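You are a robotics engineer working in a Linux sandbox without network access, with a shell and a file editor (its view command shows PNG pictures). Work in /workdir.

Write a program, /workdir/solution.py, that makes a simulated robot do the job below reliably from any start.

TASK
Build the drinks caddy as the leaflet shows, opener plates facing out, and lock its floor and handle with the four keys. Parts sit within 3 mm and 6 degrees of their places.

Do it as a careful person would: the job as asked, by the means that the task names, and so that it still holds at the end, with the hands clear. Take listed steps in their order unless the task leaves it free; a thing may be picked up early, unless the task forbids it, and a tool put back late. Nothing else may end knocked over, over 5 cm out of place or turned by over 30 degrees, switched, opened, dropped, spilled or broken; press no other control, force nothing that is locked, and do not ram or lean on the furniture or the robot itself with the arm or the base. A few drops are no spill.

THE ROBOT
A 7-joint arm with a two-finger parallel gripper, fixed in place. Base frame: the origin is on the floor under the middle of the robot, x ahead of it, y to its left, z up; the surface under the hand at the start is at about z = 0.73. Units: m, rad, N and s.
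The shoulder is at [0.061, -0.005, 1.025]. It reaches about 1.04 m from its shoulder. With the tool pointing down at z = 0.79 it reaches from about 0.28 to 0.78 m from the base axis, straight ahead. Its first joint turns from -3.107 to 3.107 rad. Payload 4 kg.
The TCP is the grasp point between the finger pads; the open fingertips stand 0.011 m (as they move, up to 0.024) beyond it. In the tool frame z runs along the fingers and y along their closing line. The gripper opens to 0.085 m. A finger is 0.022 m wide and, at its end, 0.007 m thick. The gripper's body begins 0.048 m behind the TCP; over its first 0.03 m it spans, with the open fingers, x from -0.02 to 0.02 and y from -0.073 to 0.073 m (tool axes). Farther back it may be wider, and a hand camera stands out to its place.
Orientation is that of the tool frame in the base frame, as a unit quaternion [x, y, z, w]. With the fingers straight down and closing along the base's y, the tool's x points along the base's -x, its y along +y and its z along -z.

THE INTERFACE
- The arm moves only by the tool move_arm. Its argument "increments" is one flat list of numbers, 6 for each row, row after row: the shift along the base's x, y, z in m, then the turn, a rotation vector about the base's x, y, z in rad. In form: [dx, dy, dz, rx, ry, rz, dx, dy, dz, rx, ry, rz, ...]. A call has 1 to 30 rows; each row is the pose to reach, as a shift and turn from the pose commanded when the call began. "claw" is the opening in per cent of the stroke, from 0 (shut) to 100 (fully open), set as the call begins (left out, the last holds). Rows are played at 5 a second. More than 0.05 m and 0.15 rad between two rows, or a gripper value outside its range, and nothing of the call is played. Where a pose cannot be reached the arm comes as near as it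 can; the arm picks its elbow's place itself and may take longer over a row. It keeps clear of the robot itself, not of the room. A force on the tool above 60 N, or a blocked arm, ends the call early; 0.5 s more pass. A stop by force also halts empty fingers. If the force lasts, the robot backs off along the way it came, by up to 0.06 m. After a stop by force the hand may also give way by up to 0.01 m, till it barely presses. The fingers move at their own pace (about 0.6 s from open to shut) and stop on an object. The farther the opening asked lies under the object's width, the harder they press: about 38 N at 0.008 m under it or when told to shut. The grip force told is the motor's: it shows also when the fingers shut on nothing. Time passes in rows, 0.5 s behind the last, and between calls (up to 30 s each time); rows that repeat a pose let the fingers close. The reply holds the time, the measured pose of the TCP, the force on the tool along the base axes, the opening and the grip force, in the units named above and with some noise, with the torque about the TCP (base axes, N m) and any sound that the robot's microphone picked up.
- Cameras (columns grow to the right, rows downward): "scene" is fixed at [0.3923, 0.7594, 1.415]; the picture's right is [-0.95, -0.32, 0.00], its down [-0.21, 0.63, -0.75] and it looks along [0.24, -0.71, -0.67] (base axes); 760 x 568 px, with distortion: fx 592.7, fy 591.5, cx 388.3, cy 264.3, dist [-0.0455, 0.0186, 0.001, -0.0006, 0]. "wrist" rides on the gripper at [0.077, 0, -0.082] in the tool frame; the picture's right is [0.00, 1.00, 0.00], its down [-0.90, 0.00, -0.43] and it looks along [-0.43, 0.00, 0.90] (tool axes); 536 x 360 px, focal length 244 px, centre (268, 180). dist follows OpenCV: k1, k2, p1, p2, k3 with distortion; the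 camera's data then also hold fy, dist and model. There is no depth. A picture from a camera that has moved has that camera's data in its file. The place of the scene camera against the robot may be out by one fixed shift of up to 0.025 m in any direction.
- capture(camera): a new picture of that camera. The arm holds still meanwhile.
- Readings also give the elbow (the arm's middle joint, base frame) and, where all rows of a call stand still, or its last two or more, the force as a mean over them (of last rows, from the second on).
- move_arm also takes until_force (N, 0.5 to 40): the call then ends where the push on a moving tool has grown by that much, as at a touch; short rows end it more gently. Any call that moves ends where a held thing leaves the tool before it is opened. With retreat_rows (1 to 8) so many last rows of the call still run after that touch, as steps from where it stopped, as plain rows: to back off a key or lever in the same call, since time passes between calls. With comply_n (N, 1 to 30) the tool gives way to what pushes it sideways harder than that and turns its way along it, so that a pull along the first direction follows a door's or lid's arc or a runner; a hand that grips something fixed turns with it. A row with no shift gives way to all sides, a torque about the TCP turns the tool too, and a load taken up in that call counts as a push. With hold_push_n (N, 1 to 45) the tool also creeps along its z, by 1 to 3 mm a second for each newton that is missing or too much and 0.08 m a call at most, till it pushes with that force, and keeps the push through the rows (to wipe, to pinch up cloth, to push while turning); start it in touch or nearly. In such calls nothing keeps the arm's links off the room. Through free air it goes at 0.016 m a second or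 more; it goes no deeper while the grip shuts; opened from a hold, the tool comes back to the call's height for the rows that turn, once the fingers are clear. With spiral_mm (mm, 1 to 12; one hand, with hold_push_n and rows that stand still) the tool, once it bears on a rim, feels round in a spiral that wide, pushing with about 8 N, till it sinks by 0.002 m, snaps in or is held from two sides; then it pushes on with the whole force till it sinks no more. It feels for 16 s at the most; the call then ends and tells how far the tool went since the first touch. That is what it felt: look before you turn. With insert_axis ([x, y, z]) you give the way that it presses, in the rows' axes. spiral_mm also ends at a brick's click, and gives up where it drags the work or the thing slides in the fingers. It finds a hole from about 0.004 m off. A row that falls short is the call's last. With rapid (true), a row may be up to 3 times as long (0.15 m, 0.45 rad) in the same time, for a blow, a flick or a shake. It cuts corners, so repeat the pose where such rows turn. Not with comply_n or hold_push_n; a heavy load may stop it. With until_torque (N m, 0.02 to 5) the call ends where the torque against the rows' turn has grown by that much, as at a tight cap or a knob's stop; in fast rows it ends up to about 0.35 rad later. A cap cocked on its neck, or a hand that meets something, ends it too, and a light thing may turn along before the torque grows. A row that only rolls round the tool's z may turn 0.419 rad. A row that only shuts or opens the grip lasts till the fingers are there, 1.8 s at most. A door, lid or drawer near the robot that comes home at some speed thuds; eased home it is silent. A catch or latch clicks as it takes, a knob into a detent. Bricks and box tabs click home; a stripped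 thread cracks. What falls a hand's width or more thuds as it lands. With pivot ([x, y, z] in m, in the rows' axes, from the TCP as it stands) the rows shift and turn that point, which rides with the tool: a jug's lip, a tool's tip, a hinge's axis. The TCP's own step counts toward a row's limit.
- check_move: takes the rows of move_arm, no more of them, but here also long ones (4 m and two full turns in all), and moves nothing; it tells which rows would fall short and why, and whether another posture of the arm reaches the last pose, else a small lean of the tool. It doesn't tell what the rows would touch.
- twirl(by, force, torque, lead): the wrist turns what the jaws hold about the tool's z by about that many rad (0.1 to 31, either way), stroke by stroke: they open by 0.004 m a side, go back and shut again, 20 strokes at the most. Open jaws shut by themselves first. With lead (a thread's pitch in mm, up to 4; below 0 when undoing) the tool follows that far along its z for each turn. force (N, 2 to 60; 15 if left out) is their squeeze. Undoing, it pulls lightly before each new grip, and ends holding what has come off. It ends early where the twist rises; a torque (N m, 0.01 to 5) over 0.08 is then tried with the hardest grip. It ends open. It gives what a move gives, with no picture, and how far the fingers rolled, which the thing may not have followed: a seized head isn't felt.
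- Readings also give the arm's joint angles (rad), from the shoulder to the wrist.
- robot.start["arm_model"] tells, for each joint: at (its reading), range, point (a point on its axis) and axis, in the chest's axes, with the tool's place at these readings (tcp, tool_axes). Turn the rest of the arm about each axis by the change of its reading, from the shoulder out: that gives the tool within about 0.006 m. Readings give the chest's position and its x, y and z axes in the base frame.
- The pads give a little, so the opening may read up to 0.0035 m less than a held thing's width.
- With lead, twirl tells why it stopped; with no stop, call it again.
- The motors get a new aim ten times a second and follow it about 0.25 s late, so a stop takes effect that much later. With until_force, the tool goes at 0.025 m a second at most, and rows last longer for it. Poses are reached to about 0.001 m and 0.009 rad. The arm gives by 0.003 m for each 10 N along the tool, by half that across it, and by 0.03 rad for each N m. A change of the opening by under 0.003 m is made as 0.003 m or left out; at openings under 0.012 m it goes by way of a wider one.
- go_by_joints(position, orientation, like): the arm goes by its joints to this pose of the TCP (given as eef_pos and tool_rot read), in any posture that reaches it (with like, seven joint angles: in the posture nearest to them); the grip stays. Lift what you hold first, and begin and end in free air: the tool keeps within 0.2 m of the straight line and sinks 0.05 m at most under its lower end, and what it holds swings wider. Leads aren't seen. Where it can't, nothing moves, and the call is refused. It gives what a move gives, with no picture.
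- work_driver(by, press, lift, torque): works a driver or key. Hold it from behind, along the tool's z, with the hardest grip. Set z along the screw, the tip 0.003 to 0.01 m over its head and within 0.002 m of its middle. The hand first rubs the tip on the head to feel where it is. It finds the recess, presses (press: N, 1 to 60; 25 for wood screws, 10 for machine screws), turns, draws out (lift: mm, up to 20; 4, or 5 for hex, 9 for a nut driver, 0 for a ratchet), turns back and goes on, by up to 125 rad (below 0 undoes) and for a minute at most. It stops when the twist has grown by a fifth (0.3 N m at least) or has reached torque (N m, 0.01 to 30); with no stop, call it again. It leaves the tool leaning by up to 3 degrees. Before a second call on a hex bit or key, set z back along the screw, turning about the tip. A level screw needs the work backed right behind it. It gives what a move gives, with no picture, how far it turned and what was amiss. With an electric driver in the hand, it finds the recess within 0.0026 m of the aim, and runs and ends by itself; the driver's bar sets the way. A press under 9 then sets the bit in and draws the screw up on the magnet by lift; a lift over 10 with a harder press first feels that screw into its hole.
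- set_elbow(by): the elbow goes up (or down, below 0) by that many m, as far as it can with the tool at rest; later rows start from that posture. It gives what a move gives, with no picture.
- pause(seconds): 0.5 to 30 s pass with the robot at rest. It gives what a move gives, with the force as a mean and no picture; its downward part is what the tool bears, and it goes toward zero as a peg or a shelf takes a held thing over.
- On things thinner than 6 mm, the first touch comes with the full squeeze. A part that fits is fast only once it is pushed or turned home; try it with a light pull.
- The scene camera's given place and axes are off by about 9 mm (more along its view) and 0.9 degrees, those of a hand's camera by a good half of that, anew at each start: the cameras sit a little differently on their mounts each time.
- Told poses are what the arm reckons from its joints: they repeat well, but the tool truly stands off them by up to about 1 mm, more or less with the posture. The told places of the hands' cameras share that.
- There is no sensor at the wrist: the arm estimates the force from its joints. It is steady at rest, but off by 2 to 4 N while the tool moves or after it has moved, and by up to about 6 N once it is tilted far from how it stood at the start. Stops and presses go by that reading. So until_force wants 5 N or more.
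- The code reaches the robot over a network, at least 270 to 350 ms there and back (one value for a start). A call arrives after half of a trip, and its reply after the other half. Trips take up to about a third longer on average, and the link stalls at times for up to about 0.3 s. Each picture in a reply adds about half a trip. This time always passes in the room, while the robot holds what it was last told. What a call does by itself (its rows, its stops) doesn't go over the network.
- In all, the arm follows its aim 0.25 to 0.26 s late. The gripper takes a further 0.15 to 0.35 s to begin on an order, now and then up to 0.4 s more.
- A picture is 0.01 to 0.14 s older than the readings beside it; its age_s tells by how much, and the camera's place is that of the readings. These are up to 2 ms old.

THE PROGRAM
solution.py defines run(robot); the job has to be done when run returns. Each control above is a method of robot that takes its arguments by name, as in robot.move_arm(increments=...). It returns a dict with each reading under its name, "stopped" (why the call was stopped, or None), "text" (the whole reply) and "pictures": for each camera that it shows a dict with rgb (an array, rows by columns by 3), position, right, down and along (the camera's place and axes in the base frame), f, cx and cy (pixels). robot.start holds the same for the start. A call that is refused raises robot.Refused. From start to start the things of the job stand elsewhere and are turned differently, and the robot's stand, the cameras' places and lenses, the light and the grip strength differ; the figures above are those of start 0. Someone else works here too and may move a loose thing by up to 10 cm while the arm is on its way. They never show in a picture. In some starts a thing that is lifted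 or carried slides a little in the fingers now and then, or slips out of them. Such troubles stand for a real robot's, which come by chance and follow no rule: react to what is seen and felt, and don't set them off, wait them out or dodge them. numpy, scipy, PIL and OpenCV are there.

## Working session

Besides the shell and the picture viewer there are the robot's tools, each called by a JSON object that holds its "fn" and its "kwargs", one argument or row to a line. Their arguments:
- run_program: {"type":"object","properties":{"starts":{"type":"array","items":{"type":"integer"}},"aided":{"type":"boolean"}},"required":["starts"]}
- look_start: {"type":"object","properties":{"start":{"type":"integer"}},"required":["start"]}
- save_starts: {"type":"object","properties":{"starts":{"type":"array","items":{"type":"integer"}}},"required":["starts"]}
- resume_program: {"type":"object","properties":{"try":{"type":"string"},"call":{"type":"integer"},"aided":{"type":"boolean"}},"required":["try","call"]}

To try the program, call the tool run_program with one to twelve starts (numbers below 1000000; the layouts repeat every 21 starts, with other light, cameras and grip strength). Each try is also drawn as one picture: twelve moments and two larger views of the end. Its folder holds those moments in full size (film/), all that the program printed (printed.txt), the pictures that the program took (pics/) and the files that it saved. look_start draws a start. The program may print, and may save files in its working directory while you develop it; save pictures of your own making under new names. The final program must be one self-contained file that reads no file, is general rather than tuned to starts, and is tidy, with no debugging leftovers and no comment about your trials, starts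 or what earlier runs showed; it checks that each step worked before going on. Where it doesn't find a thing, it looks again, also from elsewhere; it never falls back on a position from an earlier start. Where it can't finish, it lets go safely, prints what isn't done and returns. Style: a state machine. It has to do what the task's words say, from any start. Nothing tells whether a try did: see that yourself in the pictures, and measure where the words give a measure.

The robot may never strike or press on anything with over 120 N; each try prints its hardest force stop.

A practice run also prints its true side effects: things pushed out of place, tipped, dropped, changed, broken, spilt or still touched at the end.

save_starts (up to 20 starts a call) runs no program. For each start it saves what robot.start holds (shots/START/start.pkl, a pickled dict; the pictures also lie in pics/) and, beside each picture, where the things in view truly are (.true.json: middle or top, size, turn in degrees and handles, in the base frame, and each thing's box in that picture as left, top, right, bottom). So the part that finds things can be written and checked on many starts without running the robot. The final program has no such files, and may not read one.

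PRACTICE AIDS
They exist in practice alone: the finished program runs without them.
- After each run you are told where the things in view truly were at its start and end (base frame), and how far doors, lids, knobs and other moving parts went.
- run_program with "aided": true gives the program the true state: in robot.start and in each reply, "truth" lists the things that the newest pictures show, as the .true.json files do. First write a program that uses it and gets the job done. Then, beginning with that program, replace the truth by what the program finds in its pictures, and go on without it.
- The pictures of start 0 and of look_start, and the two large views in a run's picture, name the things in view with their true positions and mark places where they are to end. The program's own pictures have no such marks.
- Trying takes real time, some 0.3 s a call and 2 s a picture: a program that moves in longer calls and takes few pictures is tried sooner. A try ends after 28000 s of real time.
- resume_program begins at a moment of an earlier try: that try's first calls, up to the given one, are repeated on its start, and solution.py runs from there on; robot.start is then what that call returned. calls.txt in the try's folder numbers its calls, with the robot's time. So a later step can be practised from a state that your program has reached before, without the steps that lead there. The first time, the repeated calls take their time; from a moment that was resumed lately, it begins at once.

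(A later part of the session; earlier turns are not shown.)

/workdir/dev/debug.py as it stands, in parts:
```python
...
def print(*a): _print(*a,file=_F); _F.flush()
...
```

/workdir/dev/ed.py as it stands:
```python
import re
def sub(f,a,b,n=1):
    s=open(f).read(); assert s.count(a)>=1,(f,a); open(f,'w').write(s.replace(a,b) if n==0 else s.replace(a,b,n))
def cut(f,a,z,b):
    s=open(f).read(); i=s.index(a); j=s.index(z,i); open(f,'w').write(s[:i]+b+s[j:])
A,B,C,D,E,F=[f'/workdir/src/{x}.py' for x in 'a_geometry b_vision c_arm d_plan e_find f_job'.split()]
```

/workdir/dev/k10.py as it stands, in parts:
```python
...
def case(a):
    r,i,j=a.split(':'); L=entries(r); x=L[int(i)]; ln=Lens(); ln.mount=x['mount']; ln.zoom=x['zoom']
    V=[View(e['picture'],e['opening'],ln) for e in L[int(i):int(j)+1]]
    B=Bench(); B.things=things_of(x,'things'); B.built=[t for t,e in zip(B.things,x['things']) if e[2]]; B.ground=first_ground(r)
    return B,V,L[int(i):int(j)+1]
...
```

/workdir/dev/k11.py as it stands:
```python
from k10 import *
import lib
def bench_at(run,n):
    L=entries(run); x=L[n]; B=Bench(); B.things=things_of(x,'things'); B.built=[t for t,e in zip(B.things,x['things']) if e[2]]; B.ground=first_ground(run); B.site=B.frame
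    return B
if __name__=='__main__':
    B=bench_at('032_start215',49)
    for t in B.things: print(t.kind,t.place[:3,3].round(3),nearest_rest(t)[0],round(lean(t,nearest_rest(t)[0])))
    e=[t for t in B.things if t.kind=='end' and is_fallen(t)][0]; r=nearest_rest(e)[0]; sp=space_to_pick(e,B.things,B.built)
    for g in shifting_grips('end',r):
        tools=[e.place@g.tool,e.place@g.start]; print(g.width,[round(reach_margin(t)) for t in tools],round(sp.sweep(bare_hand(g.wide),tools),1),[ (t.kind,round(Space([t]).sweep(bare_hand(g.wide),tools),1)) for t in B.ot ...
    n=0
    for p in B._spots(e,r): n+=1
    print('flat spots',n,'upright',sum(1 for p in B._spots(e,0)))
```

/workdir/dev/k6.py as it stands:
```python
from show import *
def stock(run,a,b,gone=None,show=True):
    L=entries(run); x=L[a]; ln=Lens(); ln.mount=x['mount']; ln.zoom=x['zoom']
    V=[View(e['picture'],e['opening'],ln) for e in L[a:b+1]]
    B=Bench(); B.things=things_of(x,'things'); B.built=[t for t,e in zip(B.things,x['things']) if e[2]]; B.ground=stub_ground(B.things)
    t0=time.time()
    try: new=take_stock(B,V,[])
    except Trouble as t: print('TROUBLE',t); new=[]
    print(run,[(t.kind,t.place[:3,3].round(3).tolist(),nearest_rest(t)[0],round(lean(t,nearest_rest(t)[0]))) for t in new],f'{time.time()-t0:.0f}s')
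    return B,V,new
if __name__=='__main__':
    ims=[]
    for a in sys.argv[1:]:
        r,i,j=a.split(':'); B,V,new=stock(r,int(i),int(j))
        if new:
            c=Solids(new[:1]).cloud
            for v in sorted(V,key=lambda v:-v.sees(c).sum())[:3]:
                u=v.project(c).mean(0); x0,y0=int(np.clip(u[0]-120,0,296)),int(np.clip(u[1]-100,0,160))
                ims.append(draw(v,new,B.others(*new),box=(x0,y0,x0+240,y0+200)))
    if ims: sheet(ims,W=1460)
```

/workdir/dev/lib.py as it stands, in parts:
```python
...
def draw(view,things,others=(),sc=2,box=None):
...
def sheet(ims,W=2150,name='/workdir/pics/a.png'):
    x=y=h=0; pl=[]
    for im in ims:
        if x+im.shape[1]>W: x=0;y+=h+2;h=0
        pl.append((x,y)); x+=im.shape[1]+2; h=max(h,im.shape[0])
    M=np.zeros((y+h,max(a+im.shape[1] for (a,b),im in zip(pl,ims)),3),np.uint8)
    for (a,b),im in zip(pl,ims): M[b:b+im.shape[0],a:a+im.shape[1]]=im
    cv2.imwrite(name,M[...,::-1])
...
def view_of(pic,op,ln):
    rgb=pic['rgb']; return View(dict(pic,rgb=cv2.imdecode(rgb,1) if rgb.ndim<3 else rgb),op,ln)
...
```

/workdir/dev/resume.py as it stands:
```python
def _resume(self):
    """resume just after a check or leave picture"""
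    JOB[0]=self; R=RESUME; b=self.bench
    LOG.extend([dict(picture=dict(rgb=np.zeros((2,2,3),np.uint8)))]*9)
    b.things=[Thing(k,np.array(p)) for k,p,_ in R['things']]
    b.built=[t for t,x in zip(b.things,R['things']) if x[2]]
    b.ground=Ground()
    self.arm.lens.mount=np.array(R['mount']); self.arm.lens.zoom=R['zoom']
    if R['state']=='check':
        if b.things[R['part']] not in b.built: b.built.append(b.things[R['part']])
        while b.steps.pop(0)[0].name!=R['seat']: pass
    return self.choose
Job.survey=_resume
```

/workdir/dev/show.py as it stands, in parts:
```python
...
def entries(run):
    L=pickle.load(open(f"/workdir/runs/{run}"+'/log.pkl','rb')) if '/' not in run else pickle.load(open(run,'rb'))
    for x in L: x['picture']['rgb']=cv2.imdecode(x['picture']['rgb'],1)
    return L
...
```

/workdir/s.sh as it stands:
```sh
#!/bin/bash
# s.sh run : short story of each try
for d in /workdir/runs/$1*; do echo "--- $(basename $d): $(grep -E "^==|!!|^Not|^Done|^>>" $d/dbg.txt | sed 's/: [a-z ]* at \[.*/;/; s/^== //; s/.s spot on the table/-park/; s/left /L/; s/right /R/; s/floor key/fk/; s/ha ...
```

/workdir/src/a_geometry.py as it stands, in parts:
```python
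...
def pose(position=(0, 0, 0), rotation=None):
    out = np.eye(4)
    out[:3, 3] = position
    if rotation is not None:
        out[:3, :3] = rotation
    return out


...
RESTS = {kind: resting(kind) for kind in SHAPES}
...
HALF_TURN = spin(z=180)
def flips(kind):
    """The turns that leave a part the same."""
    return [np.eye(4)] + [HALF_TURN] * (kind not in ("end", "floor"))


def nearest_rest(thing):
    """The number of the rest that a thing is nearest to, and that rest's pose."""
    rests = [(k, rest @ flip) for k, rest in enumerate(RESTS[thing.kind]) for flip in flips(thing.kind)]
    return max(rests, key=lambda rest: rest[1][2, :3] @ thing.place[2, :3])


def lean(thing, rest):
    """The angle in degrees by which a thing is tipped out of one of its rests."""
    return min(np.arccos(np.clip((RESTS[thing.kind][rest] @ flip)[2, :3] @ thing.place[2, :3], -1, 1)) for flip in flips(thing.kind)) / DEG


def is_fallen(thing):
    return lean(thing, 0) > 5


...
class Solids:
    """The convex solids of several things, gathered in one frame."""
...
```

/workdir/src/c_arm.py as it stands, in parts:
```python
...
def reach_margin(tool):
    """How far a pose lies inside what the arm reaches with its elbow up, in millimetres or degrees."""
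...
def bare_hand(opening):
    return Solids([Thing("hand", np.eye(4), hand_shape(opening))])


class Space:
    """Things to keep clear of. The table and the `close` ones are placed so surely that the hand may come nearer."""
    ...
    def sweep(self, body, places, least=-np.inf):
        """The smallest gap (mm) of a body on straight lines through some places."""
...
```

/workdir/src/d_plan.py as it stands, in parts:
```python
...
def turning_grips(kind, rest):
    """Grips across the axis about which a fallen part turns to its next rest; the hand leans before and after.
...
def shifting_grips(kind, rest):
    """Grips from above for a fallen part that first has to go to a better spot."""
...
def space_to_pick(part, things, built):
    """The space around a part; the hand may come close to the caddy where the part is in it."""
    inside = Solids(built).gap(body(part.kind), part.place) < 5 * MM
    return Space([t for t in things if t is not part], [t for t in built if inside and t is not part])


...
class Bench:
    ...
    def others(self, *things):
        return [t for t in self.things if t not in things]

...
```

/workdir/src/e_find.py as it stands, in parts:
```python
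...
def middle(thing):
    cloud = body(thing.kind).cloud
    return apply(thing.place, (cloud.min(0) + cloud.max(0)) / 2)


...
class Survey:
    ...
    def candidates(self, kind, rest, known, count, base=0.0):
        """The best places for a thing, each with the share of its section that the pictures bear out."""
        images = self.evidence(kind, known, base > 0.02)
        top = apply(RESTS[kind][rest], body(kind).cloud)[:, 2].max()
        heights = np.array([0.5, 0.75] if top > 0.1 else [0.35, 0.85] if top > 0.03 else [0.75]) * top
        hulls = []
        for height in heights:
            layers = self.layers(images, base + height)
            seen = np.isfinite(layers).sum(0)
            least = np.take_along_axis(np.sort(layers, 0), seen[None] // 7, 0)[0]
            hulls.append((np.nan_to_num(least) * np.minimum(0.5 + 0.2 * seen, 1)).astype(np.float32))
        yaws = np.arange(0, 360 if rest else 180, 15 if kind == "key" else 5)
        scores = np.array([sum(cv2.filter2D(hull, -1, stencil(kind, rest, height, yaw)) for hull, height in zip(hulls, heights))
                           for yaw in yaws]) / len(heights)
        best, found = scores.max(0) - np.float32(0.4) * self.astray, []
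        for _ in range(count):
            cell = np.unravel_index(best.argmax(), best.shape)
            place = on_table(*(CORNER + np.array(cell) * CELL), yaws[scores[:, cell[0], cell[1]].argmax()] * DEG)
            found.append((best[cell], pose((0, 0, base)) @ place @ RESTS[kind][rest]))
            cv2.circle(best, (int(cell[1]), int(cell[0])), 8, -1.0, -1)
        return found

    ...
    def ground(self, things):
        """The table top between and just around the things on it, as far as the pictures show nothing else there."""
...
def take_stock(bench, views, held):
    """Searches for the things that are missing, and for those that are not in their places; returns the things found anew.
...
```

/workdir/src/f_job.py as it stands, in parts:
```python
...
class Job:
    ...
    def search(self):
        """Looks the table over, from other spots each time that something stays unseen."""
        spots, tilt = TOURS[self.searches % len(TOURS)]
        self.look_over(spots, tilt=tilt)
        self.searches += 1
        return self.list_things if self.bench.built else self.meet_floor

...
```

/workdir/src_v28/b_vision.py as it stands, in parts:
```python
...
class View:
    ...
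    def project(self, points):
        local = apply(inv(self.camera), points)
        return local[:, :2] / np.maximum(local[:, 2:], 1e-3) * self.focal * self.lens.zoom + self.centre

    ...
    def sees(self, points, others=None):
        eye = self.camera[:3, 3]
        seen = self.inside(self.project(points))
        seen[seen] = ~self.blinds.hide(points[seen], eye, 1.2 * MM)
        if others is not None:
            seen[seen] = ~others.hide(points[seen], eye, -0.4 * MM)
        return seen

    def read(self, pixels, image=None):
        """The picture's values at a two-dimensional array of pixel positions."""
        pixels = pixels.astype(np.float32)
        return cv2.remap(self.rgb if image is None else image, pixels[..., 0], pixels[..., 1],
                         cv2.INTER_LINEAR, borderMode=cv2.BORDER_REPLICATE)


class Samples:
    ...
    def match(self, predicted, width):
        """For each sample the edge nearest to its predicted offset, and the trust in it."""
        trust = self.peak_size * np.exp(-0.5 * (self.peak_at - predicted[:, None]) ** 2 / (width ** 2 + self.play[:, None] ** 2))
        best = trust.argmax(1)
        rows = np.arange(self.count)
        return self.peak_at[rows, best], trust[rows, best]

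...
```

{"fn": "run_program", "kwargs": {
  "starts": [212,214,215,218,219,220,221,222],
  "aided": true
}}

```text
start 212: the program ran to its end; ended at 1090 s after 535 calls; force stops 0; side effects: none; picture: runs/033_start212/film.png
truly, at the start (base frame, m): caddy floor middle [0.609, 0.081, 0.742], turned -81.0 degrees; caddy end middle [0.615, 0.319, 0.844], turned 65.0 degrees; caddy side middle [0.638, 0.37, 0.774], turned -115.0 degrees; cross divider middle [0.66, 0.417, 0.762], turned -115.0 degrees; caddy end middle [0.714, -0.186, 0.844], turned -104.0 degrees; caddy side middle [0.7, -0.24, 0.774], turned -104.0 degrees; short divider middle [0.687, -0.29, 0.762], turned -104.0 degrees; caddy handle middle [0.747, 0.075, 0.739], turned -89.0 degrees; tusk key middle [0.624, -0.114, 0.751], turned 67.0 degrees; tusk key middle [0.666, 0.242, 0.751], turned -67.0 degrees; tusk key middle [0.503, -0.144, 0.751], turned 119.0 degrees; tusk key middle [0.528, 0.239, 0.751], turned -164.0 degrees; key block middle [0.468, 0.07, 0.742], turned -90.0 degrees; end rack middle [0.637, 0.366, 0.743], turned -115.0 degrees
truly, at the end (base frame, m): caddy floor middle [0.608, 0.078, 0.742], turned -82.0 degrees; caddy end middle [0.597, 0.156, 0.836], turned 98.0 degrees; caddy side middle [0.68, 0.087, 0.79], turned -171.0 degrees; cross divider middle [0.608, 0.076, 0.802], turned 98.0 degrees; caddy end middle [0.619, 0.001, 0.836], turned -81.0 degrees; caddy side middle [0.537, 0.066, 0.79], turned -171.0 degrees; short divider middle [0.608, 0.076, 0.802], turned 8.0 degrees; caddy handle middle [0.596, 0.156, 0.911], turned -82.0 degrees; tusk key middle [0.621, -0.014, 0.753], turned 99.0 degrees; tusk key middle [0.716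, 0.259, 0.751], turned -90.0 degrees; tusk key middle [0.436, -0.083, 0.751], turned 169.0 degrees; key block middle [0.468, 0.07, 0.742], turned -90.0 degrees; end rack middle [0.636, 0.366, 0.743], turned -114.0 degrees; caddy leaflet middle [0.885, 0.115, 0.863], turned -91.0 degrees
>> practice over

start 214: the program ran to its end; ended at 881 s after 422 calls; force stops 0; side effects: none; picture: runs/033_start214/film.png
truly, at the start (base frame, m): caddy floor middle [0.557, 0.245, 0.742], turned -90.0 degrees; caddy end middle [0.564, 0.441, 0.844], turned 84.0 degrees; caddy side middle [0.57, 0.497, 0.774], turned -96.0 degrees; cross divider middle [0.576, 0.549, 0.762], turned -96.0 degrees; caddy end middle [0.577, -0.023, 0.844], turned -87.0 degrees; caddy side middle [0.58, -0.079, 0.774], turned -87.0 degrees; short divider middle [0.583, -0.131, 0.762], turned -87.0 degrees; caddy handle middle [0.69, 0.212, 0.739], turned -81.0 degrees; tusk key middle [0.431, 0.413, 0.751], turned 130.0 degrees; tusk key middle [0.564, 0.039, 0.751], turned -167.0 degrees; tusk key middle [0.383, 0.047, 0.751], turned -106.0 degrees; tusk key middle [0.472, 0.07, 0.751], turned 2.0 degrees; board rack middle [0.58, -0.075, 0.743], turned -87.0 degrees; key block middle [0.418, 0.22, 0.742], turned -90.0 degrees
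truly, at the end (base frame, m): caddy floor middle [0.556, 0.242, 0.742], turned -90.0 degrees; caddy end middle [0.556, 0.32, 0.836], turned 90.0 degrees; caddy side middle [0.629, 0.243, 0.79], turned 180.0 degrees; cross divider middle [0.556, 0.244, 0.802], turned -90.0 degrees; caddy end middle [0.556, 0.164, 0.836], turned -90.0 degrees; caddy side middle [0.485, 0.244, 0.79], turned 0.0 degrees; short divider middle [0.556, 0.244, 0.802], turned 0.0 degrees; caddy handle middle [0.556, 0.164, 0.911], turned -91.0 degrees; tusk key middle [0.557, 0.335, 0.753], turned 90.0 degrees; tusk key middle [0.383, 0.047, 0.751], turned -106.0 degrees; tusk key middle [0.465, 0.049, 0.751], turned -39.0 degrees; key block middle [0.418, 0.22, 0.742], turned -90.0 degrees; board rack middle [0.58, -0.075, 0.743], turned -87.0 degrees; caddy leaflet middle [0.874, 0.269, 0.863], turned -79.0 degrees; end rack middle [0.57, 0.493, 0.743], turned -96.0 degrees
>> practice over

start 215: the program ran to its end; ended at 1152 s after 570 calls; force stops 0; side effects: none; picture: runs/033_start215/film.png
truly, at the start (base frame, m): caddy floor middle [0.613, 0.22, 0.742], turned -90.0 degrees; caddy end middle [0.602, 0.458, 0.844], turned 126.0 degrees; caddy side middle [0.569, 0.503, 0.774], turned -54.0 degrees; cross divider middle [0.538, 0.545, 0.762], turned -54.0 degrees; caddy end middle [0.537, 0.022, 0.844], turned -95.0 degrees; caddy side middle [0.533, -0.034, 0.774], turned -95.0 degrees; short divider middle [0.529, -0.085, 0.762], turned -95.0 degrees; caddy handle middle [0.731, 0.208, 0.739], turned 89.0 degrees; tusk key middle [0.761, 0.374, 0.751], turned -41.0 degrees; tusk key middle [0.581, 0.363, 0.751], turned 11.0 degrees; tusk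 key middle [0.505, 0.169, 0.751], turned 149.0 degrees; tusk key middle [0.618, -0.132, 0.751], turned -92.0 degrees; board rack middle [0.533, -0.03, 0.743], turned -95.0 degrees; key block middle [0.468, 0.22, 0.742], turned -90.0 degrees; polishing cloth middle [0.58, -0.38, 0.751], its own corners [[0.492, -0.346, 0.739], [0.539, -0.389, 0.732], [0.542, -0.433, 0.755], [0.703, -0.293, 0.731]], 28% lying open; oil bottle middle [0.758, -0.33, 0.767], turned -90.0 degrees
truly, at the end (base frame, m): caddy floor middle [0.599, 0.216, 0.742], turned -89.0 degrees; caddy end middle [0.599, 0.294, 0.836], turned 91.0 degrees; caddy side middle [0.528, 0.217, 0.79], turned 1.0 degrees; cross divider middle [0.6, 0.218, 0.802], turned -89.0 degrees; caddy end middle [0.601, 0.138, 0.836], turned -90.0 degrees; caddy side middle [0.672, 0.218, 0.79], turned 1.0 degrees; short divider middle [0.6, 0.218, 0.802], turned 1.0 degrees; caddy handle middle [0.601, 0.138, 0.911], turned -90.0 degrees; tusk key middle [0.761, 0.374, 0.751], turned -41.0 degrees; tusk key middle [0.6, 0.123, 0.753], turned 90.0 degrees; board rack middle [0.533, -0.03, 0.743], turned -95.0 degrees; key block middle [0.467, 0.219, 0.742], turned -90.0 degrees; caddy leaflet middle [0.93, 0.235, 0.863], turned -87.0 degrees
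>> practice over

start 218: the program ran to its end; ended at 388 s after 206 calls; force stops 0; side effects: caddy end1 on the floor; picture: runs/033_start218/film.png
truly, at the start (base frame, m): caddy floor middle [0.613, 0.174, 0.742], turned -92.0 degrees; caddy end middle [0.614, 0.347, 0.844], turned 79.0 degrees; caddy side middle [0.625, 0.402, 0.774], turned -101.0 degrees; cross divider middle [0.635, 0.453, 0.762], turned -101.0 degrees; caddy end middle [0.521, -0.083, 0.844], turned -96.0 degrees; caddy side middle [0.516, -0.139, 0.774], turned -96.0 degrees; short divider middle [0.51, -0.19, 0.762], turned -96.0 degrees; caddy handle middle [0.739, 0.166, 0.739], turned -90.0 degrees; tusk key middle [0.521, 0.448, 0.751], turned -109.0 degrees; tusk key middle [0.515, 0.025, 0.751], turned 35.0 degrees; tusk key middle [0.578, 0.0, 0.751], turned 107.0 degrees; key block middle [0.468, 0.17, 0.742], turned -90.0 degrees; end rack middle [0.624, 0.398, 0.743], turned -101.0 degrees
truly, at the end (base frame, m): caddy floor middle [0.616, 0.168, 0.742], turned -91.0 degrees; caddy end middle [0.618, 0.246, 0.836], turned 89.0 degrees; caddy side middle [0.625, 0.402, 0.774], turned -102.0 degrees; cross divider middle [0.635, 0.453, 0.762], turned -102.0 degrees; caddy end middle [0.509, 0.063, 0.009], turned 155.0 degrees; caddy side middle [0.516, -0.139, 0.774], turned -96.0 degrees; short divider middle [0.51, -0.19, 0.762], turned -96.0 degrees; caddy handle middle [0.736, 0.108, 0.739], turned -90.0 degrees; tusk key middle [0.521, 0.448, 0.751], turned -109.0 degrees; tusk key middle [0.48, 0.042, 0.736], turned 162.0 degrees; tusk key middle [0.577, -0.031, 0.751], turned 132.0 degrees; tusk key middle [0.675, -0.011, 0.751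], turned -91.0 degrees; end rack middle [0.624, 0.398, 0.743], turned -102.0 degrees; key block middle [0.468, 0.17, 0.742], turned -90.0 degrees; caddy leaflet middle [0.876, 0.203, 0.863], turned -89.0 degrees
>> stuck: the end is not to be seen

start 219: the program ran to its end; ended at 704 s after 332 calls; force stops 0; side effects: caddy key2 on the floor; picture: runs/033_start219/film.png
truly, at the start (base frame, m): caddy floor middle [0.546, 0.097, 0.742], turned -89.0 degrees; caddy end middle [0.628, 0.344, 0.844], turned 101.0 degrees; caddy side middle [0.617, 0.399, 0.774], turned -79.0 degrees; cross divider middle [0.607, 0.45, 0.762], turned -79.0 degrees; caddy end middle [0.518, -0.081, 0.844], turned -75.0 degrees; caddy side middle [0.532, -0.135, 0.774], turned -75.0 degrees; short divider middle [0.546, -0.185, 0.762], turned -75.0 degrees; caddy handle middle [0.692, 0.131, 0.739], turned -81.0 degrees; tusk key middle [0.56, 0.24, 0.751], turned -46.0 degrees; tusk key middle [0.659, -0.048, 0.751], turned 23.0 degrees; tusk key middle [0.458, 0.4, 0.751], turned 61.0 degrees; tusk key middle [0.388, -0.021, 0.751], turned -103.0 degrees; key block middle [0.418, 0.12, 0.742], turned -90.0 degrees; end rack middle [0.618, 0.395, 0.743], turned -79.0 degrees
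truly, at the end (base frame, m): caddy floor middle [0.543, 0.108, 0.742], turned -90.0 degrees; caddy end middle [0.542, 0.187, 0.836], turned 90.0 degrees; caddy side middle [0.471, 0.109, 0.79], turned 0.0 degrees; cross divider middle [0.419, 0.464, 0.733], turned 140.0 degrees; caddy end middle [0.543, 0.031, 0.836], turned -90.0 degrees; caddy side middle [0.615, 0.109, 0.79], turned 0.0 degrees; short divider middle [0.546, -0.185, 0.762], turned -75.0 degrees; caddy handle middle [0.692, 0.131, 0.739], turned -81.0 degrees; tusk key middle [0.542, 0.201, 0.753], turned 90.0 degrees; tusk key middle [0.659, -0.048, 0.751], turned 23.0 degrees; tusk key middle [0.401, 0.545, 0.006], turned -75.0 degrees; tusk key middle [0.543, 0.016, 0.753], turned -90.0 degrees; end rack middle [0.618, 0.395, 0.743], turned -79.0 degrees; key block middle [0.418, 0.12, 0.742], turned -90.0 degrees
>> stuck: the key is not to be seen

start 220: the program ran to its end; ended at 661 s after 325 calls; force stops 0; side effects: caddy side0 on the floor; picture: runs/033_start220/film.png
truly, at the start (base frame, m): caddy floor middle [0.662, 0.138, 0.742], turned -84.0 degrees; caddy end middle [0.639, 0.316, 0.844], turned 109.0 degrees; caddy side middle [0.621, 0.369, 0.774], turned -71.0 degrees; cross divider middle [0.604, 0.418, 0.762], turned -71.0 degrees; caddy end middle [0.736, -0.096, 0.844], turned -114.0 degrees; caddy side middle [0.713, -0.147, 0.774], turned -114.0 degrees; short divider middle [0.692, -0.194, 0.762], turned -114.0 degrees; caddy handle middle [0.809, 0.218, 0.739], turned 96.0 degrees; tusk key middle [0.825, -0.002, 0.751], turned -144.0 degrees; tusk key middle [0.59, -0.017, 0.751], turned 24.0 degrees; tusk key middle [0.57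, -0.111, 0.751], turned -32.0 degrees; tusk key middle [0.489, -0.007, 0.751], turned -89.0 degrees; key block middle [0.518, 0.12, 0.742], turned -90.0 degrees; end rack middle [0.622, 0.365, 0.743], turned -71.0 degrees
truly, at the end (base frame, m): caddy floor middle [0.662, 0.135, 0.742], turned -84.0 degrees; caddy end middle [0.655, 0.212, 0.836], turned 96.0 degrees; cross divider middle [0.604, 0.418, 0.762], turned -71.0 degrees; caddy end middle [0.67, 0.057, 0.836], turned -85.0 degrees; caddy side middle [0.734, 0.141, 0.79], turned -175.0 degrees; caddy handle middle [0.487, 0.347, 0.739], turned 90.0 degrees; tusk key middle [0.825, -0.002, 0.751], turned -144.0 degrees; tusk key middle [0.653, 0.227, 0.753], turned -85.0 degrees; tusk key middle [0.489, -0.007, 0.751], turned -89.0 degrees; end rack middle [0.622, 0.365, 0.743], turned -71.0 degrees; key block middle [0.518, 0.12, 0.742], turned -90.0 degrees
>> stuck: the side is not to be seen

start 221: the program ran to its end; ended at 999 s after 465 calls; force stops 0; side effects: none; picture: runs/033_start221/film.png
truly, at the start (base frame, m): caddy floor middle [0.627, 0.207, 0.742], turned -88.0 degrees; caddy end middle [0.491, 0.447, 0.844], turned 57.0 degrees; caddy side middle [0.522, 0.494, 0.774], turned -123.0 degrees; cross divider middle [0.55, 0.538, 0.762], turned -123.0 degrees; caddy end middle [0.567, -0.022, 0.844], turned -123.0 degrees; caddy side middle [0.537, -0.069, 0.774], turned -123.0 degrees; short divider middle [0.508, -0.113, 0.762], turned -123.0 degrees; caddy handle middle [0.76, 0.219, 0.739], turned -86.0 degrees; tusk key middle [0.51, 0.319, 0.751], turned -21.0 degrees; tusk key middle [0.429, 0.076, 0.751], turned -164.0 degrees; tusk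 key middle [0.74, 0.044, 0.751], turned -115.0 degrees; tusk key middle [0.705, 0.36, 0.751], turned -139.0 degrees; board rack middle [0.539, -0.066, 0.743], turned -123.0 degrees; polishing cloth middle [0.58, -0.38, 0.751], its own corners [[0.492, -0.346, 0.739], [0.539, -0.389, 0.732], [0.542, -0.433, 0.755], [0.703, -0.293, 0.731]], 28% lying open; oil bottle middle [0.758, -0.33, 0.767], turned -90.0 degrees
truly, at the end (base frame, m): caddy floor middle [0.614, 0.205, 0.742], turned -90.0 degrees; caddy end middle [0.615, 0.127, 0.836], turned -90.0 degrees; caddy side middle [0.542, 0.205, 0.79], turned 1.0 degrees; cross divider middle [0.616, 0.579, 0.733], turned -124.0 degrees; caddy end middle [0.613, 0.282, 0.836], turned 90.0 degrees; caddy side middle [0.686, 0.205, 0.79], turned 0.0 degrees; short divider middle [0.509, -0.113, 0.762], turned -123.0 degrees; caddy handle middle [0.76, 0.219, 0.739], turned -86.0 degrees; tusk key middle [0.613, 0.297, 0.753], turned -90.0 degrees; tusk key middle [0.429, 0.076, 0.751], turned -164.0 degrees; tusk key middle [0.737, 0.363, 0.751], turned 161.0 degrees; end rack middle [0.519, 0.491, 0.743], turned -123.0 degrees; key block middle [0.467, 0.219, 0.742], turned -90.0 degrees; caddy leaflet middle [0.921, 0.298, 0.863], turned -83.0 degrees
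>> stuck: there is no way to stand the fallen cross divider up

start 222: the program ran to its end; ended at 940 s after 454 calls; force stops 0; side effects: none; picture: runs/033_start222/film.png
truly, at the start (base frame, m): caddy floor middle [0.613, 0.12, 0.742], turned -90.0 degrees; caddy end middle [0.62, 0.322, 0.844], turned 95.0 degrees; caddy side middle [0.615, 0.378, 0.774], turned -85.0 degrees; cross divider middle [0.61, 0.43, 0.762], turned -85.0 degrees; caddy end middle [0.573, -0.065, 0.844], turned -126.0 degrees; caddy side middle [0.541, -0.111, 0.774], turned -126.0 degrees; short divider middle [0.51, -0.153, 0.762], turned -126.0 degrees; caddy handle middle [0.747, 0.114, 0.739], turned -91.0 degrees; tusk key middle [0.442, 0.253, 0.751], turned -37.0 degrees; tusk key middle [0.602, 0.262, 0.751], turned 138.0 degrees; tusk key middle [0.506, 0.03, 0.751], turned 12.0 degrees; tusk key middle [0.507, 0.293, 0.751], turned 166.0 degrees; key block middle [0.468, 0.12, 0.742], turned -90.0 degrees; end rack middle [0.615, 0.374, 0.743], turned -85.0 degrees
truly, at the end (base frame, m): caddy floor middle [0.616, 0.136, 0.742], turned -88.0 degrees; caddy end middle [0.614, 0.214, 0.836], turned 92.0 degrees; caddy side middle [0.689, 0.14, 0.79], turned 2.0 degrees; cross divider middle [0.616, 0.138, 0.802], turned -88.0 degrees; caddy end middle [0.619, 0.058, 0.836], turned -88.0 degrees; caddy side middle [0.545, 0.135, 0.79], turned 2.0 degrees; short divider middle [0.617, 0.138, 0.802], turned 2.0 degrees; caddy handle middle [0.619, 0.059, 0.911], turned -88.0 degrees; tusk key middle [0.442, 0.253, 0.751], turned -37.0 degrees; tusk key middle [0.514, 0.361, 0.751], turned -10.0 degrees; tusk key middle [0.613, 0.229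, 0.753], turned 92.0 degrees; board rack middle [0.543, -0.107, 0.743], turned -126.0 degrees; key block middle [0.468, 0.12, 0.742], turned -90.0 degrees; caddy leaflet middle [0.916, 0.039, 0.863], turned -85.0 degrees; end rack middle [0.615, 0.374, 0.743], turned -85.0 degrees
>> practice over
```

```bash
cd /workdir; ./s.sh 033 1100 | sed 's/!! [a-z]* : arm did not get to its pose (dropped)//g; s/arm did not get to its pose (stopped in row [0-9]*: held thing Lthe tool; commanded pose is now measured one)/SLIP/g'; for r in 218 219 220 221; do echo "--$r";  grep "DROPPED\|trouble\|?? .* lies\|^== .*spot" runs/033_start$r/dbg.txt | grep -A200 DROPPED | cut -c1-95 | awk '!s[$0]++' | tail -9; done
```

```text
--- 033_start212: handle-park;  2 key-park; Lend; Rend; Lfk; Rfk; far side; !! DROPPED side  far side; near side; cross; short; !! DROPPED short   3 short-park; short; h1; !! DROPPED handle  key-park; h1; !! approach : handle is not where it was h1; handle; >> practice over 
--- 033_start214:  2 key-park; Lend; !! DROPPED end  end-park; Lend; Rend; Lfk; Rfk; far side; near side; !! DROPPED side  near side; cross; short; h1; !! DROPPED handle  h1; handle; >> practice over 
--- 033_start215: handle-park;  2 key-park; floor's site; Lend; Rend; !! DROPPED end   2 end-park;  2 key-park; Rend; Lfk; Rfk; far side; near side; !! DROPPED side   2 side-park; near side; cross; short; !! retry short keeps sliding in fingers h1; !! carry : SLIP h1; handle; >> practice over 
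--- 033_start218: handle-park;  3 key-park; Lend; !! DROPPED end  Lend; Rend; !! DROPPED end   2 !! list_things : end is not to be seen >> stuck: end is not to be seen 
--- 033_start219: key-park; floor's site; Lend; !! DROPPED end  Lend; Rend; Lfk; Rfk; far side; near side; cross; !! DROPPED cross  cross-park; !! leave : cross is not where it was  2 !! list_things : key is not to be seen >> stuck: key is not to be seen 
--- 033_start220: handle-park; key-park; Lend; Rend; Lfk; Rfk; far side; !! DROPPED side   3 side-park; far side; near side; !! DROPPED side   2 !! list_things : side is not to be seen >> stuck: side is not to be seen 
--- 033_start221:  2 key-park; floor's site; Lend; !! DROPPED end  end-park; key-park; Lend; Rend; Lfk; !! approach : key is not where it was key-park; Lfk; !! approach : key is not where it was  3 key-park; Lfk; Rfk; far side; near side; cross; !! DROPPED cross   2 !! choose : there is no way to stand fallen cross up >> stuck: there is no way to stand fallen cross up 
--- 033_start222: handle-park;  2 key-park; floor's site; Lend; Rend; Lfk; Rfk; far side; near side; !! DROPPED side   2 side-park; near side; cross; short; h1; !! carry : SLIP handle-park; h1; handle; >> practice over 
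--218
!! DROPPED end
!! trouble in carry : the arm did not get to its pose (dropped)
    ?? caddy end lies at [0.509, 0.063, 0.009] yaw 155.0 tilt 90
    ?? tusk key lies at [0.48, 0.042, 0.736] yaw 162.0 tilt 90
!! trouble in list_things : the end is not to be seen
--219
!! DROPPED end
!! trouble in carry : the arm did not get to its pose (dropped)
!! DROPPED cross divider
    ?? cross divider lies at [0.383, 0.406, 0.733] yaw 117.0 tilt 90
    ?? tusk key lies at [0.401, 0.545, 0.006] yaw -75.0 tilt 90
== cross divider's spot on the table: cross divider at [0.394, 0.426, 0.735] merit 8.4 grip [21
    ?? cross divider lies at [0.419, 0.464, 0.733] yaw 140.0 tilt 90
!! trouble in leave : the cross divider is not where it was
!! trouble in list_things : the key is not to be seen
--220
== side's spot on the table: side at [0.803, 0.288, 0.734] merit -0.2 grip [-16.12   5.41  36. 
    ?? caddy side lies at [0.806, 0.367, 0.763] yaw -150.0 tilt 90
    ?? caddy side lies at [0.807, 0.367, 0.734] yaw 158.0 tilt 90
== side's spot on the table: side at [0.82, 0.335, 0.734] merit 8.3 grip [-16.46  50.52  36.  ]
    ?? caddy side lies at [0.806, 0.328, 0.834] yaw -23.0 tilt 90
    ?? caddy side lies at [0.806, 0.328, 0.805] yaw -23.0 tilt 90
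== side's spot on the table: side at [0.819, 0.362, 0.805] merit 7.9 grip [-0.   56.65 53.65] z
    ?? caddy side lies at [0.267, 0.531, 0.004] yaw 95.0 tilt 90
!! trouble in list_things : the side is not to be seen
--221
== key's spot on the table: key at [0.474, 0.297, 0.744] merit 6.3 grip [-0.   12.6  43.67] z [
    ?? tusk key lies at [0.482, 0.336, 0.751] yaw 37.0 tilt 180
== key's spot on the table: key at [0.483, 0.336, 0.772] merit 3.8 grip [-0.   -8.38  0.98] z [
== key's spot on the table: key at [0.477, 0.362, 0.772] merit 8.3 grip [-20.67   0.    15.83] 
    ?? tusk key lies at [0.436, 0.363, 0.736] yaw -90.0 tilt 90
== key's spot on the table: key at [0.436, 0.341, 0.735] merit 8.2 grip [20.67  0.   43.23] z [
!! DROPPED cross divider
    ?? cross divider lies at [0.616, 0.579, 0.733] yaw -124.0 tilt 90
!! trouble in choose : there is no way to stand the fallen cross divider up
```

```bash
cd /workdir; f() { grep -B$2 DROPPED runs/$1/dbg.txt | tail -$(( $2 + 1 )) | tr -s ' ' | sed 's/\[ /[/g; s/ \]/]/g; s/ -\?0\. / 0 /g; s/ -\?0\. / 0 /g; s/ R\[[^]]*\]//; s/ el[0-9.]* q\[[^]]*\]//; s/ T\[[^]]*\]//;s/ F\[[^]]*\]//; s/ move / m/' | cut -c1-130; }; f 033_start218 8; f 033_start220 8; f 033_start219 7;  f 033_start221 7; cd dev; OMP_NUM_THREADS=1 python - <<'E'
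from k11 import *
import lib
L=entries('033_start221'); n=max(i for i,x in enumerate(L) if x['state']=='search'); B=bench_at('033_start221',n)
e=[t for t in B.things if is_fallen(t)][0]; print(e.kind,middle(e),nearest_rest(e)[0],lean(e,nearest_rest(e)[0])); sp=space_to_pick(e,B.things,B.built)
for r in range(len(RESTS[e.kind])):
  if lean(e,r)<75:
    for name,G in (('turn',turning_grips(e.kind,r) if r else []),('shift',shifting_grips(e.kind,r))):
      out=[]
      for g in G:
        for f in flips(e.kind):
          tools=[e.place@f@g.tool,e.place@f@g.start]; rm=min(reach_margin(t) for t in tools); m=sp.sweep(bare_hand(g.wide),tools)
          out.append((round(float(min(rm,m)),1),round(rm),round(float(m),1),round(g.width),tools[0][:3,2].round(1).tolist(),[t.kind for t in B.others(e) if Space([t]).sweep(bare_hand(g.wide),tools)<1][:2]))
      for o in sorted(out,reverse=True)[:3]: print(r,name,o)
print(B.ground.low,B.ground.high)
sheet([draw(view_of(L[n-k]),[],sc=1) for k in (0,1)])
E
```

```text
 [163] 298s m12 [0. 0 -60. 0 0 0.] u12 -> [0.519, -0.083, 0.9277] w35.6 
 [164] 300s m1 [0. 0 0 0 0 0.] c0 -> [0.519, -0.0832, 0.9281] w18.0 
 lift
 [165] 301s m3 [0. 0 35. 0 0 0.] -> [0.5188, -0.0831, 0.9631] w18.0 
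 carry
 [166] 302s m3 [-0.14 0.1 60.43 -0.08 0 0.02] -> [0.5191, -0.0828, 1.0228] w18.0 
 [167] 304s m4 [69.9 96.17 0.07 0.24 -0.07 -3.74] -> [0.5894, 0.013, 1.0219] w18.0 
 [168] 306s m1 [0. 0 0 0 0 0.] c31 -> [0.5893, 0.0133, 1.0229] w25.5 
!! DROPPED end
 [283] 579s m8 [0. 0 -40. 0 0 0.] u12 -> [0.6452, 0.4882, 0.8026] w25.9 
 [284] 580s m1 [0. 0 0 0 0 0.] c0 -> [0.6453, 0.488, 0.8025] w8.1 
 lift
 [285] 582s m3 [0. 0 35. 0 0 0.] -> [0.6451, 0.4888, 0.8382] w8.1 
 carry
 [286] 584s m10 [-82.4 -75.59 265.02 0 -0.08 0.03] -> [0.5631, 0.4129, 1.1018] w8.1 
 [287] 586s m2 [4.22 -44.02 0.04 0.63 1.3 -14.01] -> [0.5672, 0.3689, 1.1016] w8.1 
 [288] 587s m1 [0. 0 0 0 0 0.] c19 -> [0.5671, 0.3687, 1.1028] w15.9 
!! DROPPED side
 [250] 504s m1 [0. 0 0 0 0 0.] c0 -> [0.5824, 0.4448, 0.7915] w6.1 
 lift
 [251] 506s m3 [0. 0 35. 0 0 -0.] -> [0.5827, 0.4454, 0.8269] w6.1 
 carry
 [252] 508s m8 [-32.52 -27.45 210.83 -0.03 0 -0.02] -> [0.5498, 0.4173, 1.037] w6.1 
 [253] 509s m1 [0.55 -11.93 0 0.01 0.01 -7.33] -> [0.5508, 0.4063, 1.0373] w6.1 
 [254] 511s m1 [0. 0 0 0 0 0.] c16 -> [0.551, 0.406, 1.037] w14.1 
!! DROPPED cross divider
 [421] 893s m8 [0. 0 -40. 0 0 0.] u12 -> [0.5652, 0.5282, 0.7914] w24.0 
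 [422] 894s m1 [0. 0 0 0 0 0.] c0 -> [0.5649, 0.5281, 0.7913] w6.0 
 lift
 [423] 897s m3 [0. 0 35. 0 0 0.] -> [0.5648, 0.5283, 0.8251] w6.0 
 carry
 [424] 899s m6 [-35.01 -43.83 158.7 -0.05 0.02 0.04] -> [0.5293, 0.4835, 0.9839] w6.0 
 [425] 900s m1 [0. 0 0 0 0 0.] c16 -> [0.5298, 0.484, 0.9847] w13.9 
!! DROPPED cross divider
cross divider [0.62 0.58 0.73] 2 0.7508246398356884
2 turn (-69.4, -69, 6.7, 48, [0.5, -0.3, -0.8], [])
2 turn (-69.4, -69, 6.7, 48, [0.5, -0.3, -0.8], [])
2 turn (-78.1, -78, 2.3, 48, [0.6, -0.4, -0.7], [])
2 shift (-63.8, -64, 8.6, 48, [0.3, -0.2, -0.9], [])
2 shift (-63.8, -64, 8.6, 48, [0.3, -0.2, -0.9], [])
2 shift (-64.1, -64, 10.0, 48, [0.3, -0.2, -0.9], [])
[ 0.42 -0.2 ] [0.83 0.63]
```

```bash
cd /workdir; python - <<'E'
import glob,re,collections
G=collections.Counter(); S=collections.Counter(); seen=set()
for f in sorted(glob.glob('runs/0[123]*/dbg.txt')):
    run=f.split('/')[1]; st=run.split('start')[1]
    if int(run[:3])<19: continue
    L=open(f).read().split('\n'); kind=None; t0=None; t=0; z=0
    for i,l in enumerate(L):
        m=re.match(r'== (.*?): (.*?) at',l)
        if m: kind=m[2]; seat=m[1]
        m=re.search(r'\] (\d+)s move .*-> \[[^,]*, [^,]*, ([0-9.]*)\]',l)
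        if m: t=int(m[1]); z=float(m[2])
        if l=='  lift': t0=t; z0=z; G[kind]+=1
        if l.startswith('!! trouble') and ('left the tool' in l or 'not in the fingers' in l) and t0 is not None:
            S[kind]+=1; print(run,seat[:16],'dt',t-t0,'dz',round((z-z0)*1000),'|',[x[:50] for x in L if x.startswith(('Not','Done','>>'))][-1:])
print(G,S)
E
```

```text
019_start64 right floor key dt 5 dz 239 | ['Not done: the arm did not get to its pose (stopped']
022_start118 left floor key dt 4 dz 60 | ['>> lying tusk key [0.486, 0.263, 0.736] -26.0 90 [']
022_start119 left floor key dt 5 dz 118 | ['>> lying tusk key [0.434, -0.032, 0.736] 116.0 90 ']
022_start123 left handle key dt 6 dz 227 | ['>> lying tusk key [0.536, 0.413, 0.736] 112.0 90 [']
022_start124 key's spot on th dt 1 dz 35 | ['Done: the caddy is built and locked.']
022_start126 handle's spot on dt 2 dz 35 | []
023_start133 handle's first e dt 4 dz 259 | ['Done: the caddy is built and locked.']
023_start135 cross divider dt 2 dz 56 | ['Not done, because the short divider is not to be s']
024_start145 right floor key dt 7 dz 240 | ['Done: the caddy is built and locked.']
024_start145 key's spot on th dt 214 dz -28 | ['Done: the caddy is built and locked.']
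024_start145 key's spot on th dt 30 dz -6 | ['Done: the caddy is built and locked.']
024_start147 far side dt 3 dz 149 | ['Not done, because there is no way to stand the fal']
024_start148 right end dt 4 dz 75 | ['Not done, because the end is not to be seen. Still']
031_start302 key's spot on th dt 1 dz 35 | ['Done: the caddy is built and locked.']
031_start302 handle's first e dt 1 dz 35 | ['Done: the caddy is built and locked.']
031_start302 left handle key dt 3 dz 123 | ['Done: the caddy is built and locked.']
032_start213 left floor key dt 6 dz 60 | ['>> practice over']
032_start213 far side dt 6 dz 231 | ['>> practice over']
032_start216 cross divider dt 3 dz 154 | ['>> practice over']
033_start215 handle's first e dt 4 dz 258 | ['>> practice over']
033_start222 handle's first e dt 3 dz 160 | ['>> practice over']
Counter({'key': 1342, 'end': 166, 'side': 148, 'handle': 110, 'cross divider': 59, 'short divider': 57}) Counter({'key': 11, 'handle': 5, 'cross divider': 2, 'side': 2, 'end': 1})
```

```bash
cd /workdir; grep "DROPPED\|trouble\|?? .* lies\|^== \|try key 0\.[6-9]\|refit key\|stock" runs/033_start221/dbg.txt | grep -A200 DROPPED | sed 's/ merit.*//' | tr -s ' ' | cut -c1-95 | uniq | sed -n 8,62p
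```

```text
 ?? tusk key lies at [0.472, 0.34, 0.744] yaw -179.0 tilt 91
 ?? caddy end lies at [0.48, 0.256, 0.765] yaw -34.0 tilt 91
 ?? tusk key lies at [0.472, 0.34, 0.744] yaw -179.0 tilt 91
 ?? caddy end lies at [0.48, 0.256, 0.765] yaw -34.0 tilt 91
 ?? tusk key lies at [0.472, 0.34, 0.744] yaw -179.0 tilt 91
 ?? caddy end lies at [0.48, 0.256, 0.765] yaw -34.0 tilt 91
 ?? tusk key lies at [0.472, 0.34, 0.744] yaw -179.0 tilt 91
 ?? caddy end lies at [0.48, 0.256, 0.765] yaw -34.0 tilt 91
 ?? tusk key lies at [0.472, 0.34, 0.744] yaw -179.0 tilt 91
 ?? caddy end lies at [0.48, 0.256, 0.765] yaw -34.0 tilt 91
 ?? tusk key lies at [0.472, 0.34, 0.744] yaw -179.0 tilt 91
 stock [('end', 2, [0.48, 0.362, 0.766])]
== end's spot on the table: end at [0.48, 0.362, 0.766]
 ?? caddy end lies at [0.48, 0.256, 0.765] yaw -34.0 tilt 91
 ?? tusk key lies at [0.472, 0.34, 0.744] yaw -179.0 tilt 91
 ?? tusk key lies at [0.472, 0.34, 0.744] yaw -179.0 tilt 90
== key's spot on the table: key at [0.74, 0.043, 0.73]
 ?? tusk key lies at [0.472, 0.34, 0.744] yaw -179.0 tilt 90
 refit key x1 score 0.95 n54 off [ 0.18 -0.89 0.03 -0. -0. -2.33]
 ?? tusk key lies at [0.472, 0.34, 0.744] yaw -179.0 tilt 90
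 refit key x1 score 0.97 n40 off [ 0.01 0.58 0.04 -0. 0. -0.69]
== left end: end at [0.567, -0.022, 0.738]
 ?? tusk key lies at [0.472, 0.34, 0.744] yaw -179.0 tilt 90
== right end: end at [0.757, 0.002, 0.73]
 ?? tusk key lies at [0.472, 0.34, 0.744] yaw -179.0 tilt 90
== left floor key: key at [0.498, 0.363, 0.73]
 ?? tusk key lies at [0.472, 0.34, 0.744] yaw -179.0 tilt 90
!! trouble in approach : the key is not where it was
 ?? tusk key lies at [0.472, 0.34, 0.744] yaw -179.0 tilt 90
 try key 0.78 [0.47 0.33 0.73] [0. 0. 1.]
 try key 0.62 [0.47 0.35 0.73] [0. 0. 1.]
 try key 0.79 [0.47 0.3 0.74] [0. 1. 0.]
 try key 0.71 [0.47 0.34 0.77] [ 0. 0. -1.]
 try key 0.73 [0.47 0.33 0.77] [ 0. 0. -1.]
 ?? tusk key lies at [0.472, 0.34, 0.744] yaw -179.0 tilt 90
 try key 0.65 [0.47 0.33 0.73] [0. 0. 1.]
 try key 0.7 [0.47 0.3 0.74] [0. 1. 0.]
 try key 0.67 [0.47 0.33 0.77] [ 0. 0. -1.]
 try key 0.61 [0.47 0.35 0.77] [ 0. 0. -1.]
 stock [('key', 1, [0.474, 0.297, 0.744])]
== key's spot on the table: key at [0.474, 0.297, 0.744]
 ?? tusk key lies at [0.472, 0.34, 0.744] yaw -179.0 tilt 90
 refit key x1 score 0.73 n50 off [ 0.76 -1.5 -0.01 0. 0. 0.47]
 ?? tusk key lies at [0.482, 0.336, 0.751] yaw 37.0 tilt 180
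 refit key x1 score 0.71 n102 off [ 0.24 -0.16 0.04 0. 0. 1.31]
== left floor key: key at [0.477, 0.342, 0.73]
 ?? tusk key lies at [0.482, 0.336, 0.751] yaw 37.0 tilt 180
!! trouble in approach : the key is not where it was
 ?? tusk key lies at [0.482, 0.336, 0.751] yaw 37.0 tilt 180
 try key 0.63 [0.48 0.33 0.73] [0. 0. 1.]
 try key 0.76 [0.48 0.34 0.77] [ 0. 0. -1.]
 ?? tusk key lies at [0.482, 0.336, 0.751] yaw 37.0 tilt 180
 try key 0.84 [0.48 0.34 0.77] [ 0. 0. -1.]
 stock [('key', 3, [0.483, 0.336, 0.772])]
== key's spot on the table: key at [0.483, 0.336, 0.772]
```

```bash
cd /workdir/dev; cat > e23.py <<'E'
from ed import *
sub(E,'''            found.append((best[cell], pose((0, 0, base)) @ place @ RESTS[kind][rest]))
''','''            for flip in [np.eye(4)] + [HALF_TURN] * (rest in (1, 2)):
                found.append((best[cell], pose((0, 0, base)) @ place @ flip @ RESTS[kind][rest]))
''')
E
python e23.py; grep -n "picture\|trouble" ../runs/033_start221/dbg.txt | grep -A9 -m1 "key is not where" | sed 's/.*picture /p/' | tr '\n' ' '; cat > k14.py <<'E'
from k10 import *
B,V,L=case(sys.argv[1]); k=min([t for t in B.things if t.kind=='key'],key=lambda t:np.linalg.norm(t.place[:2,3]-eval(sys.argv[2]))); B.things.remove(k)
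new=take_stock(B,V,[]); print([(t.kind,middle(t).round(3).tolist(),t.place[:3,2]) for t in new])
c=Solids(new[:1]).cloud; ims=[]
for v in sorted(V,key=lambda v:-v.sees(c).sum())[:5]:
    u=v.project(c).mean(0); x0,y0=int(np.clip(u[0]-35,0,466)),int(np.clip(u[1]-35,0,290)); ims.append(draw(v,new,B.others(*new),sc=4,box=(x0,y0,x0+70,y0+70)))
sheet(ims)
E
```

```text
437:!! trouble in approach : the key is not where it was p49 p50 p51 p52 p53 p54 p55 p56 p57 
```

```bash
cd /workdir && python build.py && wc -l solution.py && cat build.py && cat s.sh d.sh && ls runs | tail -20
```

```text
2359 lines
2359 solution.py
"""python build.py [final] [resume RUN PIC [done=N]] [extra.py ...]"""
import glob,sys,re,pickle,base64
s=''.join(open(f).read() for f in sorted(glob.glob('/workdir/src/*.py')))
if 'final' not in sys.argv:
    body=s[s.index('# ------------------------------------------------------------ states'):s.index('\ndef run(')]
    s+='\nSTATES=%r\n'%re.findall(r'    def (\w+)\(self\)',body)+open('/workdir/dev/debug.py').read()
    if 'resume' in sys.argv:
        i=sys.argv.index('resume'); x=pickle.load(open(f'/workdir/runs/{sys.argv[i+1]}/log.pkl','rb'))[int(sys.argv[i+2])]
        d=dict(things=[(k,p.tolist(),b) for k,p,b in x.get('after') or x['things']],mount=x['mount'].tolist(),zoom=float(x['zoom']),part=x['part'],seat=x['seat'],state=x['state'])
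        s+=f'RESUME={d!r}\n'+open('/workdir/dev/resume.py').read(); print('picture was call',x['call'],x['state'],x['seat'])
    for a in sys.argv[1:]:
        if a.endswith('.py'): s+=open(a).read()
else:
    s=re.sub(r'(?m)^ +print\("(!!|    ).*\n','',s)
open('/workdir/solution.py','w').write(s); compile(s,'solution.py','exec'); print(s.count('\n'),'lines')
#!/bin/bash
# s.sh run : short story of each try
for d in /workdir/runs/$1*; do echo "--- $(basename $d): $(grep -E "^==|!!|^Not|^Done|^>>" $d/dbg.txt | sed 's/: [a-z ]* at \[.*/;/; s/^== //; s/.s spot on the table/-park/; s/left /L/; s/right /R/; s/floor key/fk/; s/handle key/hk/; s/ divider//; s/trouble in //; s/ the / /g; s/handle.s first end/h1/; s/handle.s middle/hm/' | uniq -c | sed 's/^ *1 //' | tr -s ' ' | tr '\n' ' ' | cut -c1-${2:-700})"; done
#!/bin/bash
# d.sh run pattern lines-after [lines-before]
grep -B${4:-0} -A${3:-30} -m1 -- "$2" /workdir/runs/$1/dbg.txt | tr -s ' ' | sed 's/\[ /[/g; s/ \]/]/g; s/ -\?0\. / 0 /g; s/ -\?0\. / 0 /g; s/ R\[[^]]*\]//; s/ el[0-9.]* q\[[^]]*\]//; s/ el[0-9.]*//; s/stopped in row/stop/; s/ the force on the tool.*/ force/; s/ move / m/; s/^ //' | ( [ -n "$T" ] && cat || sed 's/ T\[[^]]*\]//' ) | sed -E 's/([0-9]\.[0-9])[0-9]( |\])/\1\2/g' | cut -c1-${W:-170}
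032_start214
032_start215
032_start216
032_start217
033_start212
033_start214
033_start215
033_start218
033_start219
033_start220
033_start221
033_start222
mock0
mock1
mock14
mock16
mock3
mock4
mock5
mock9
```

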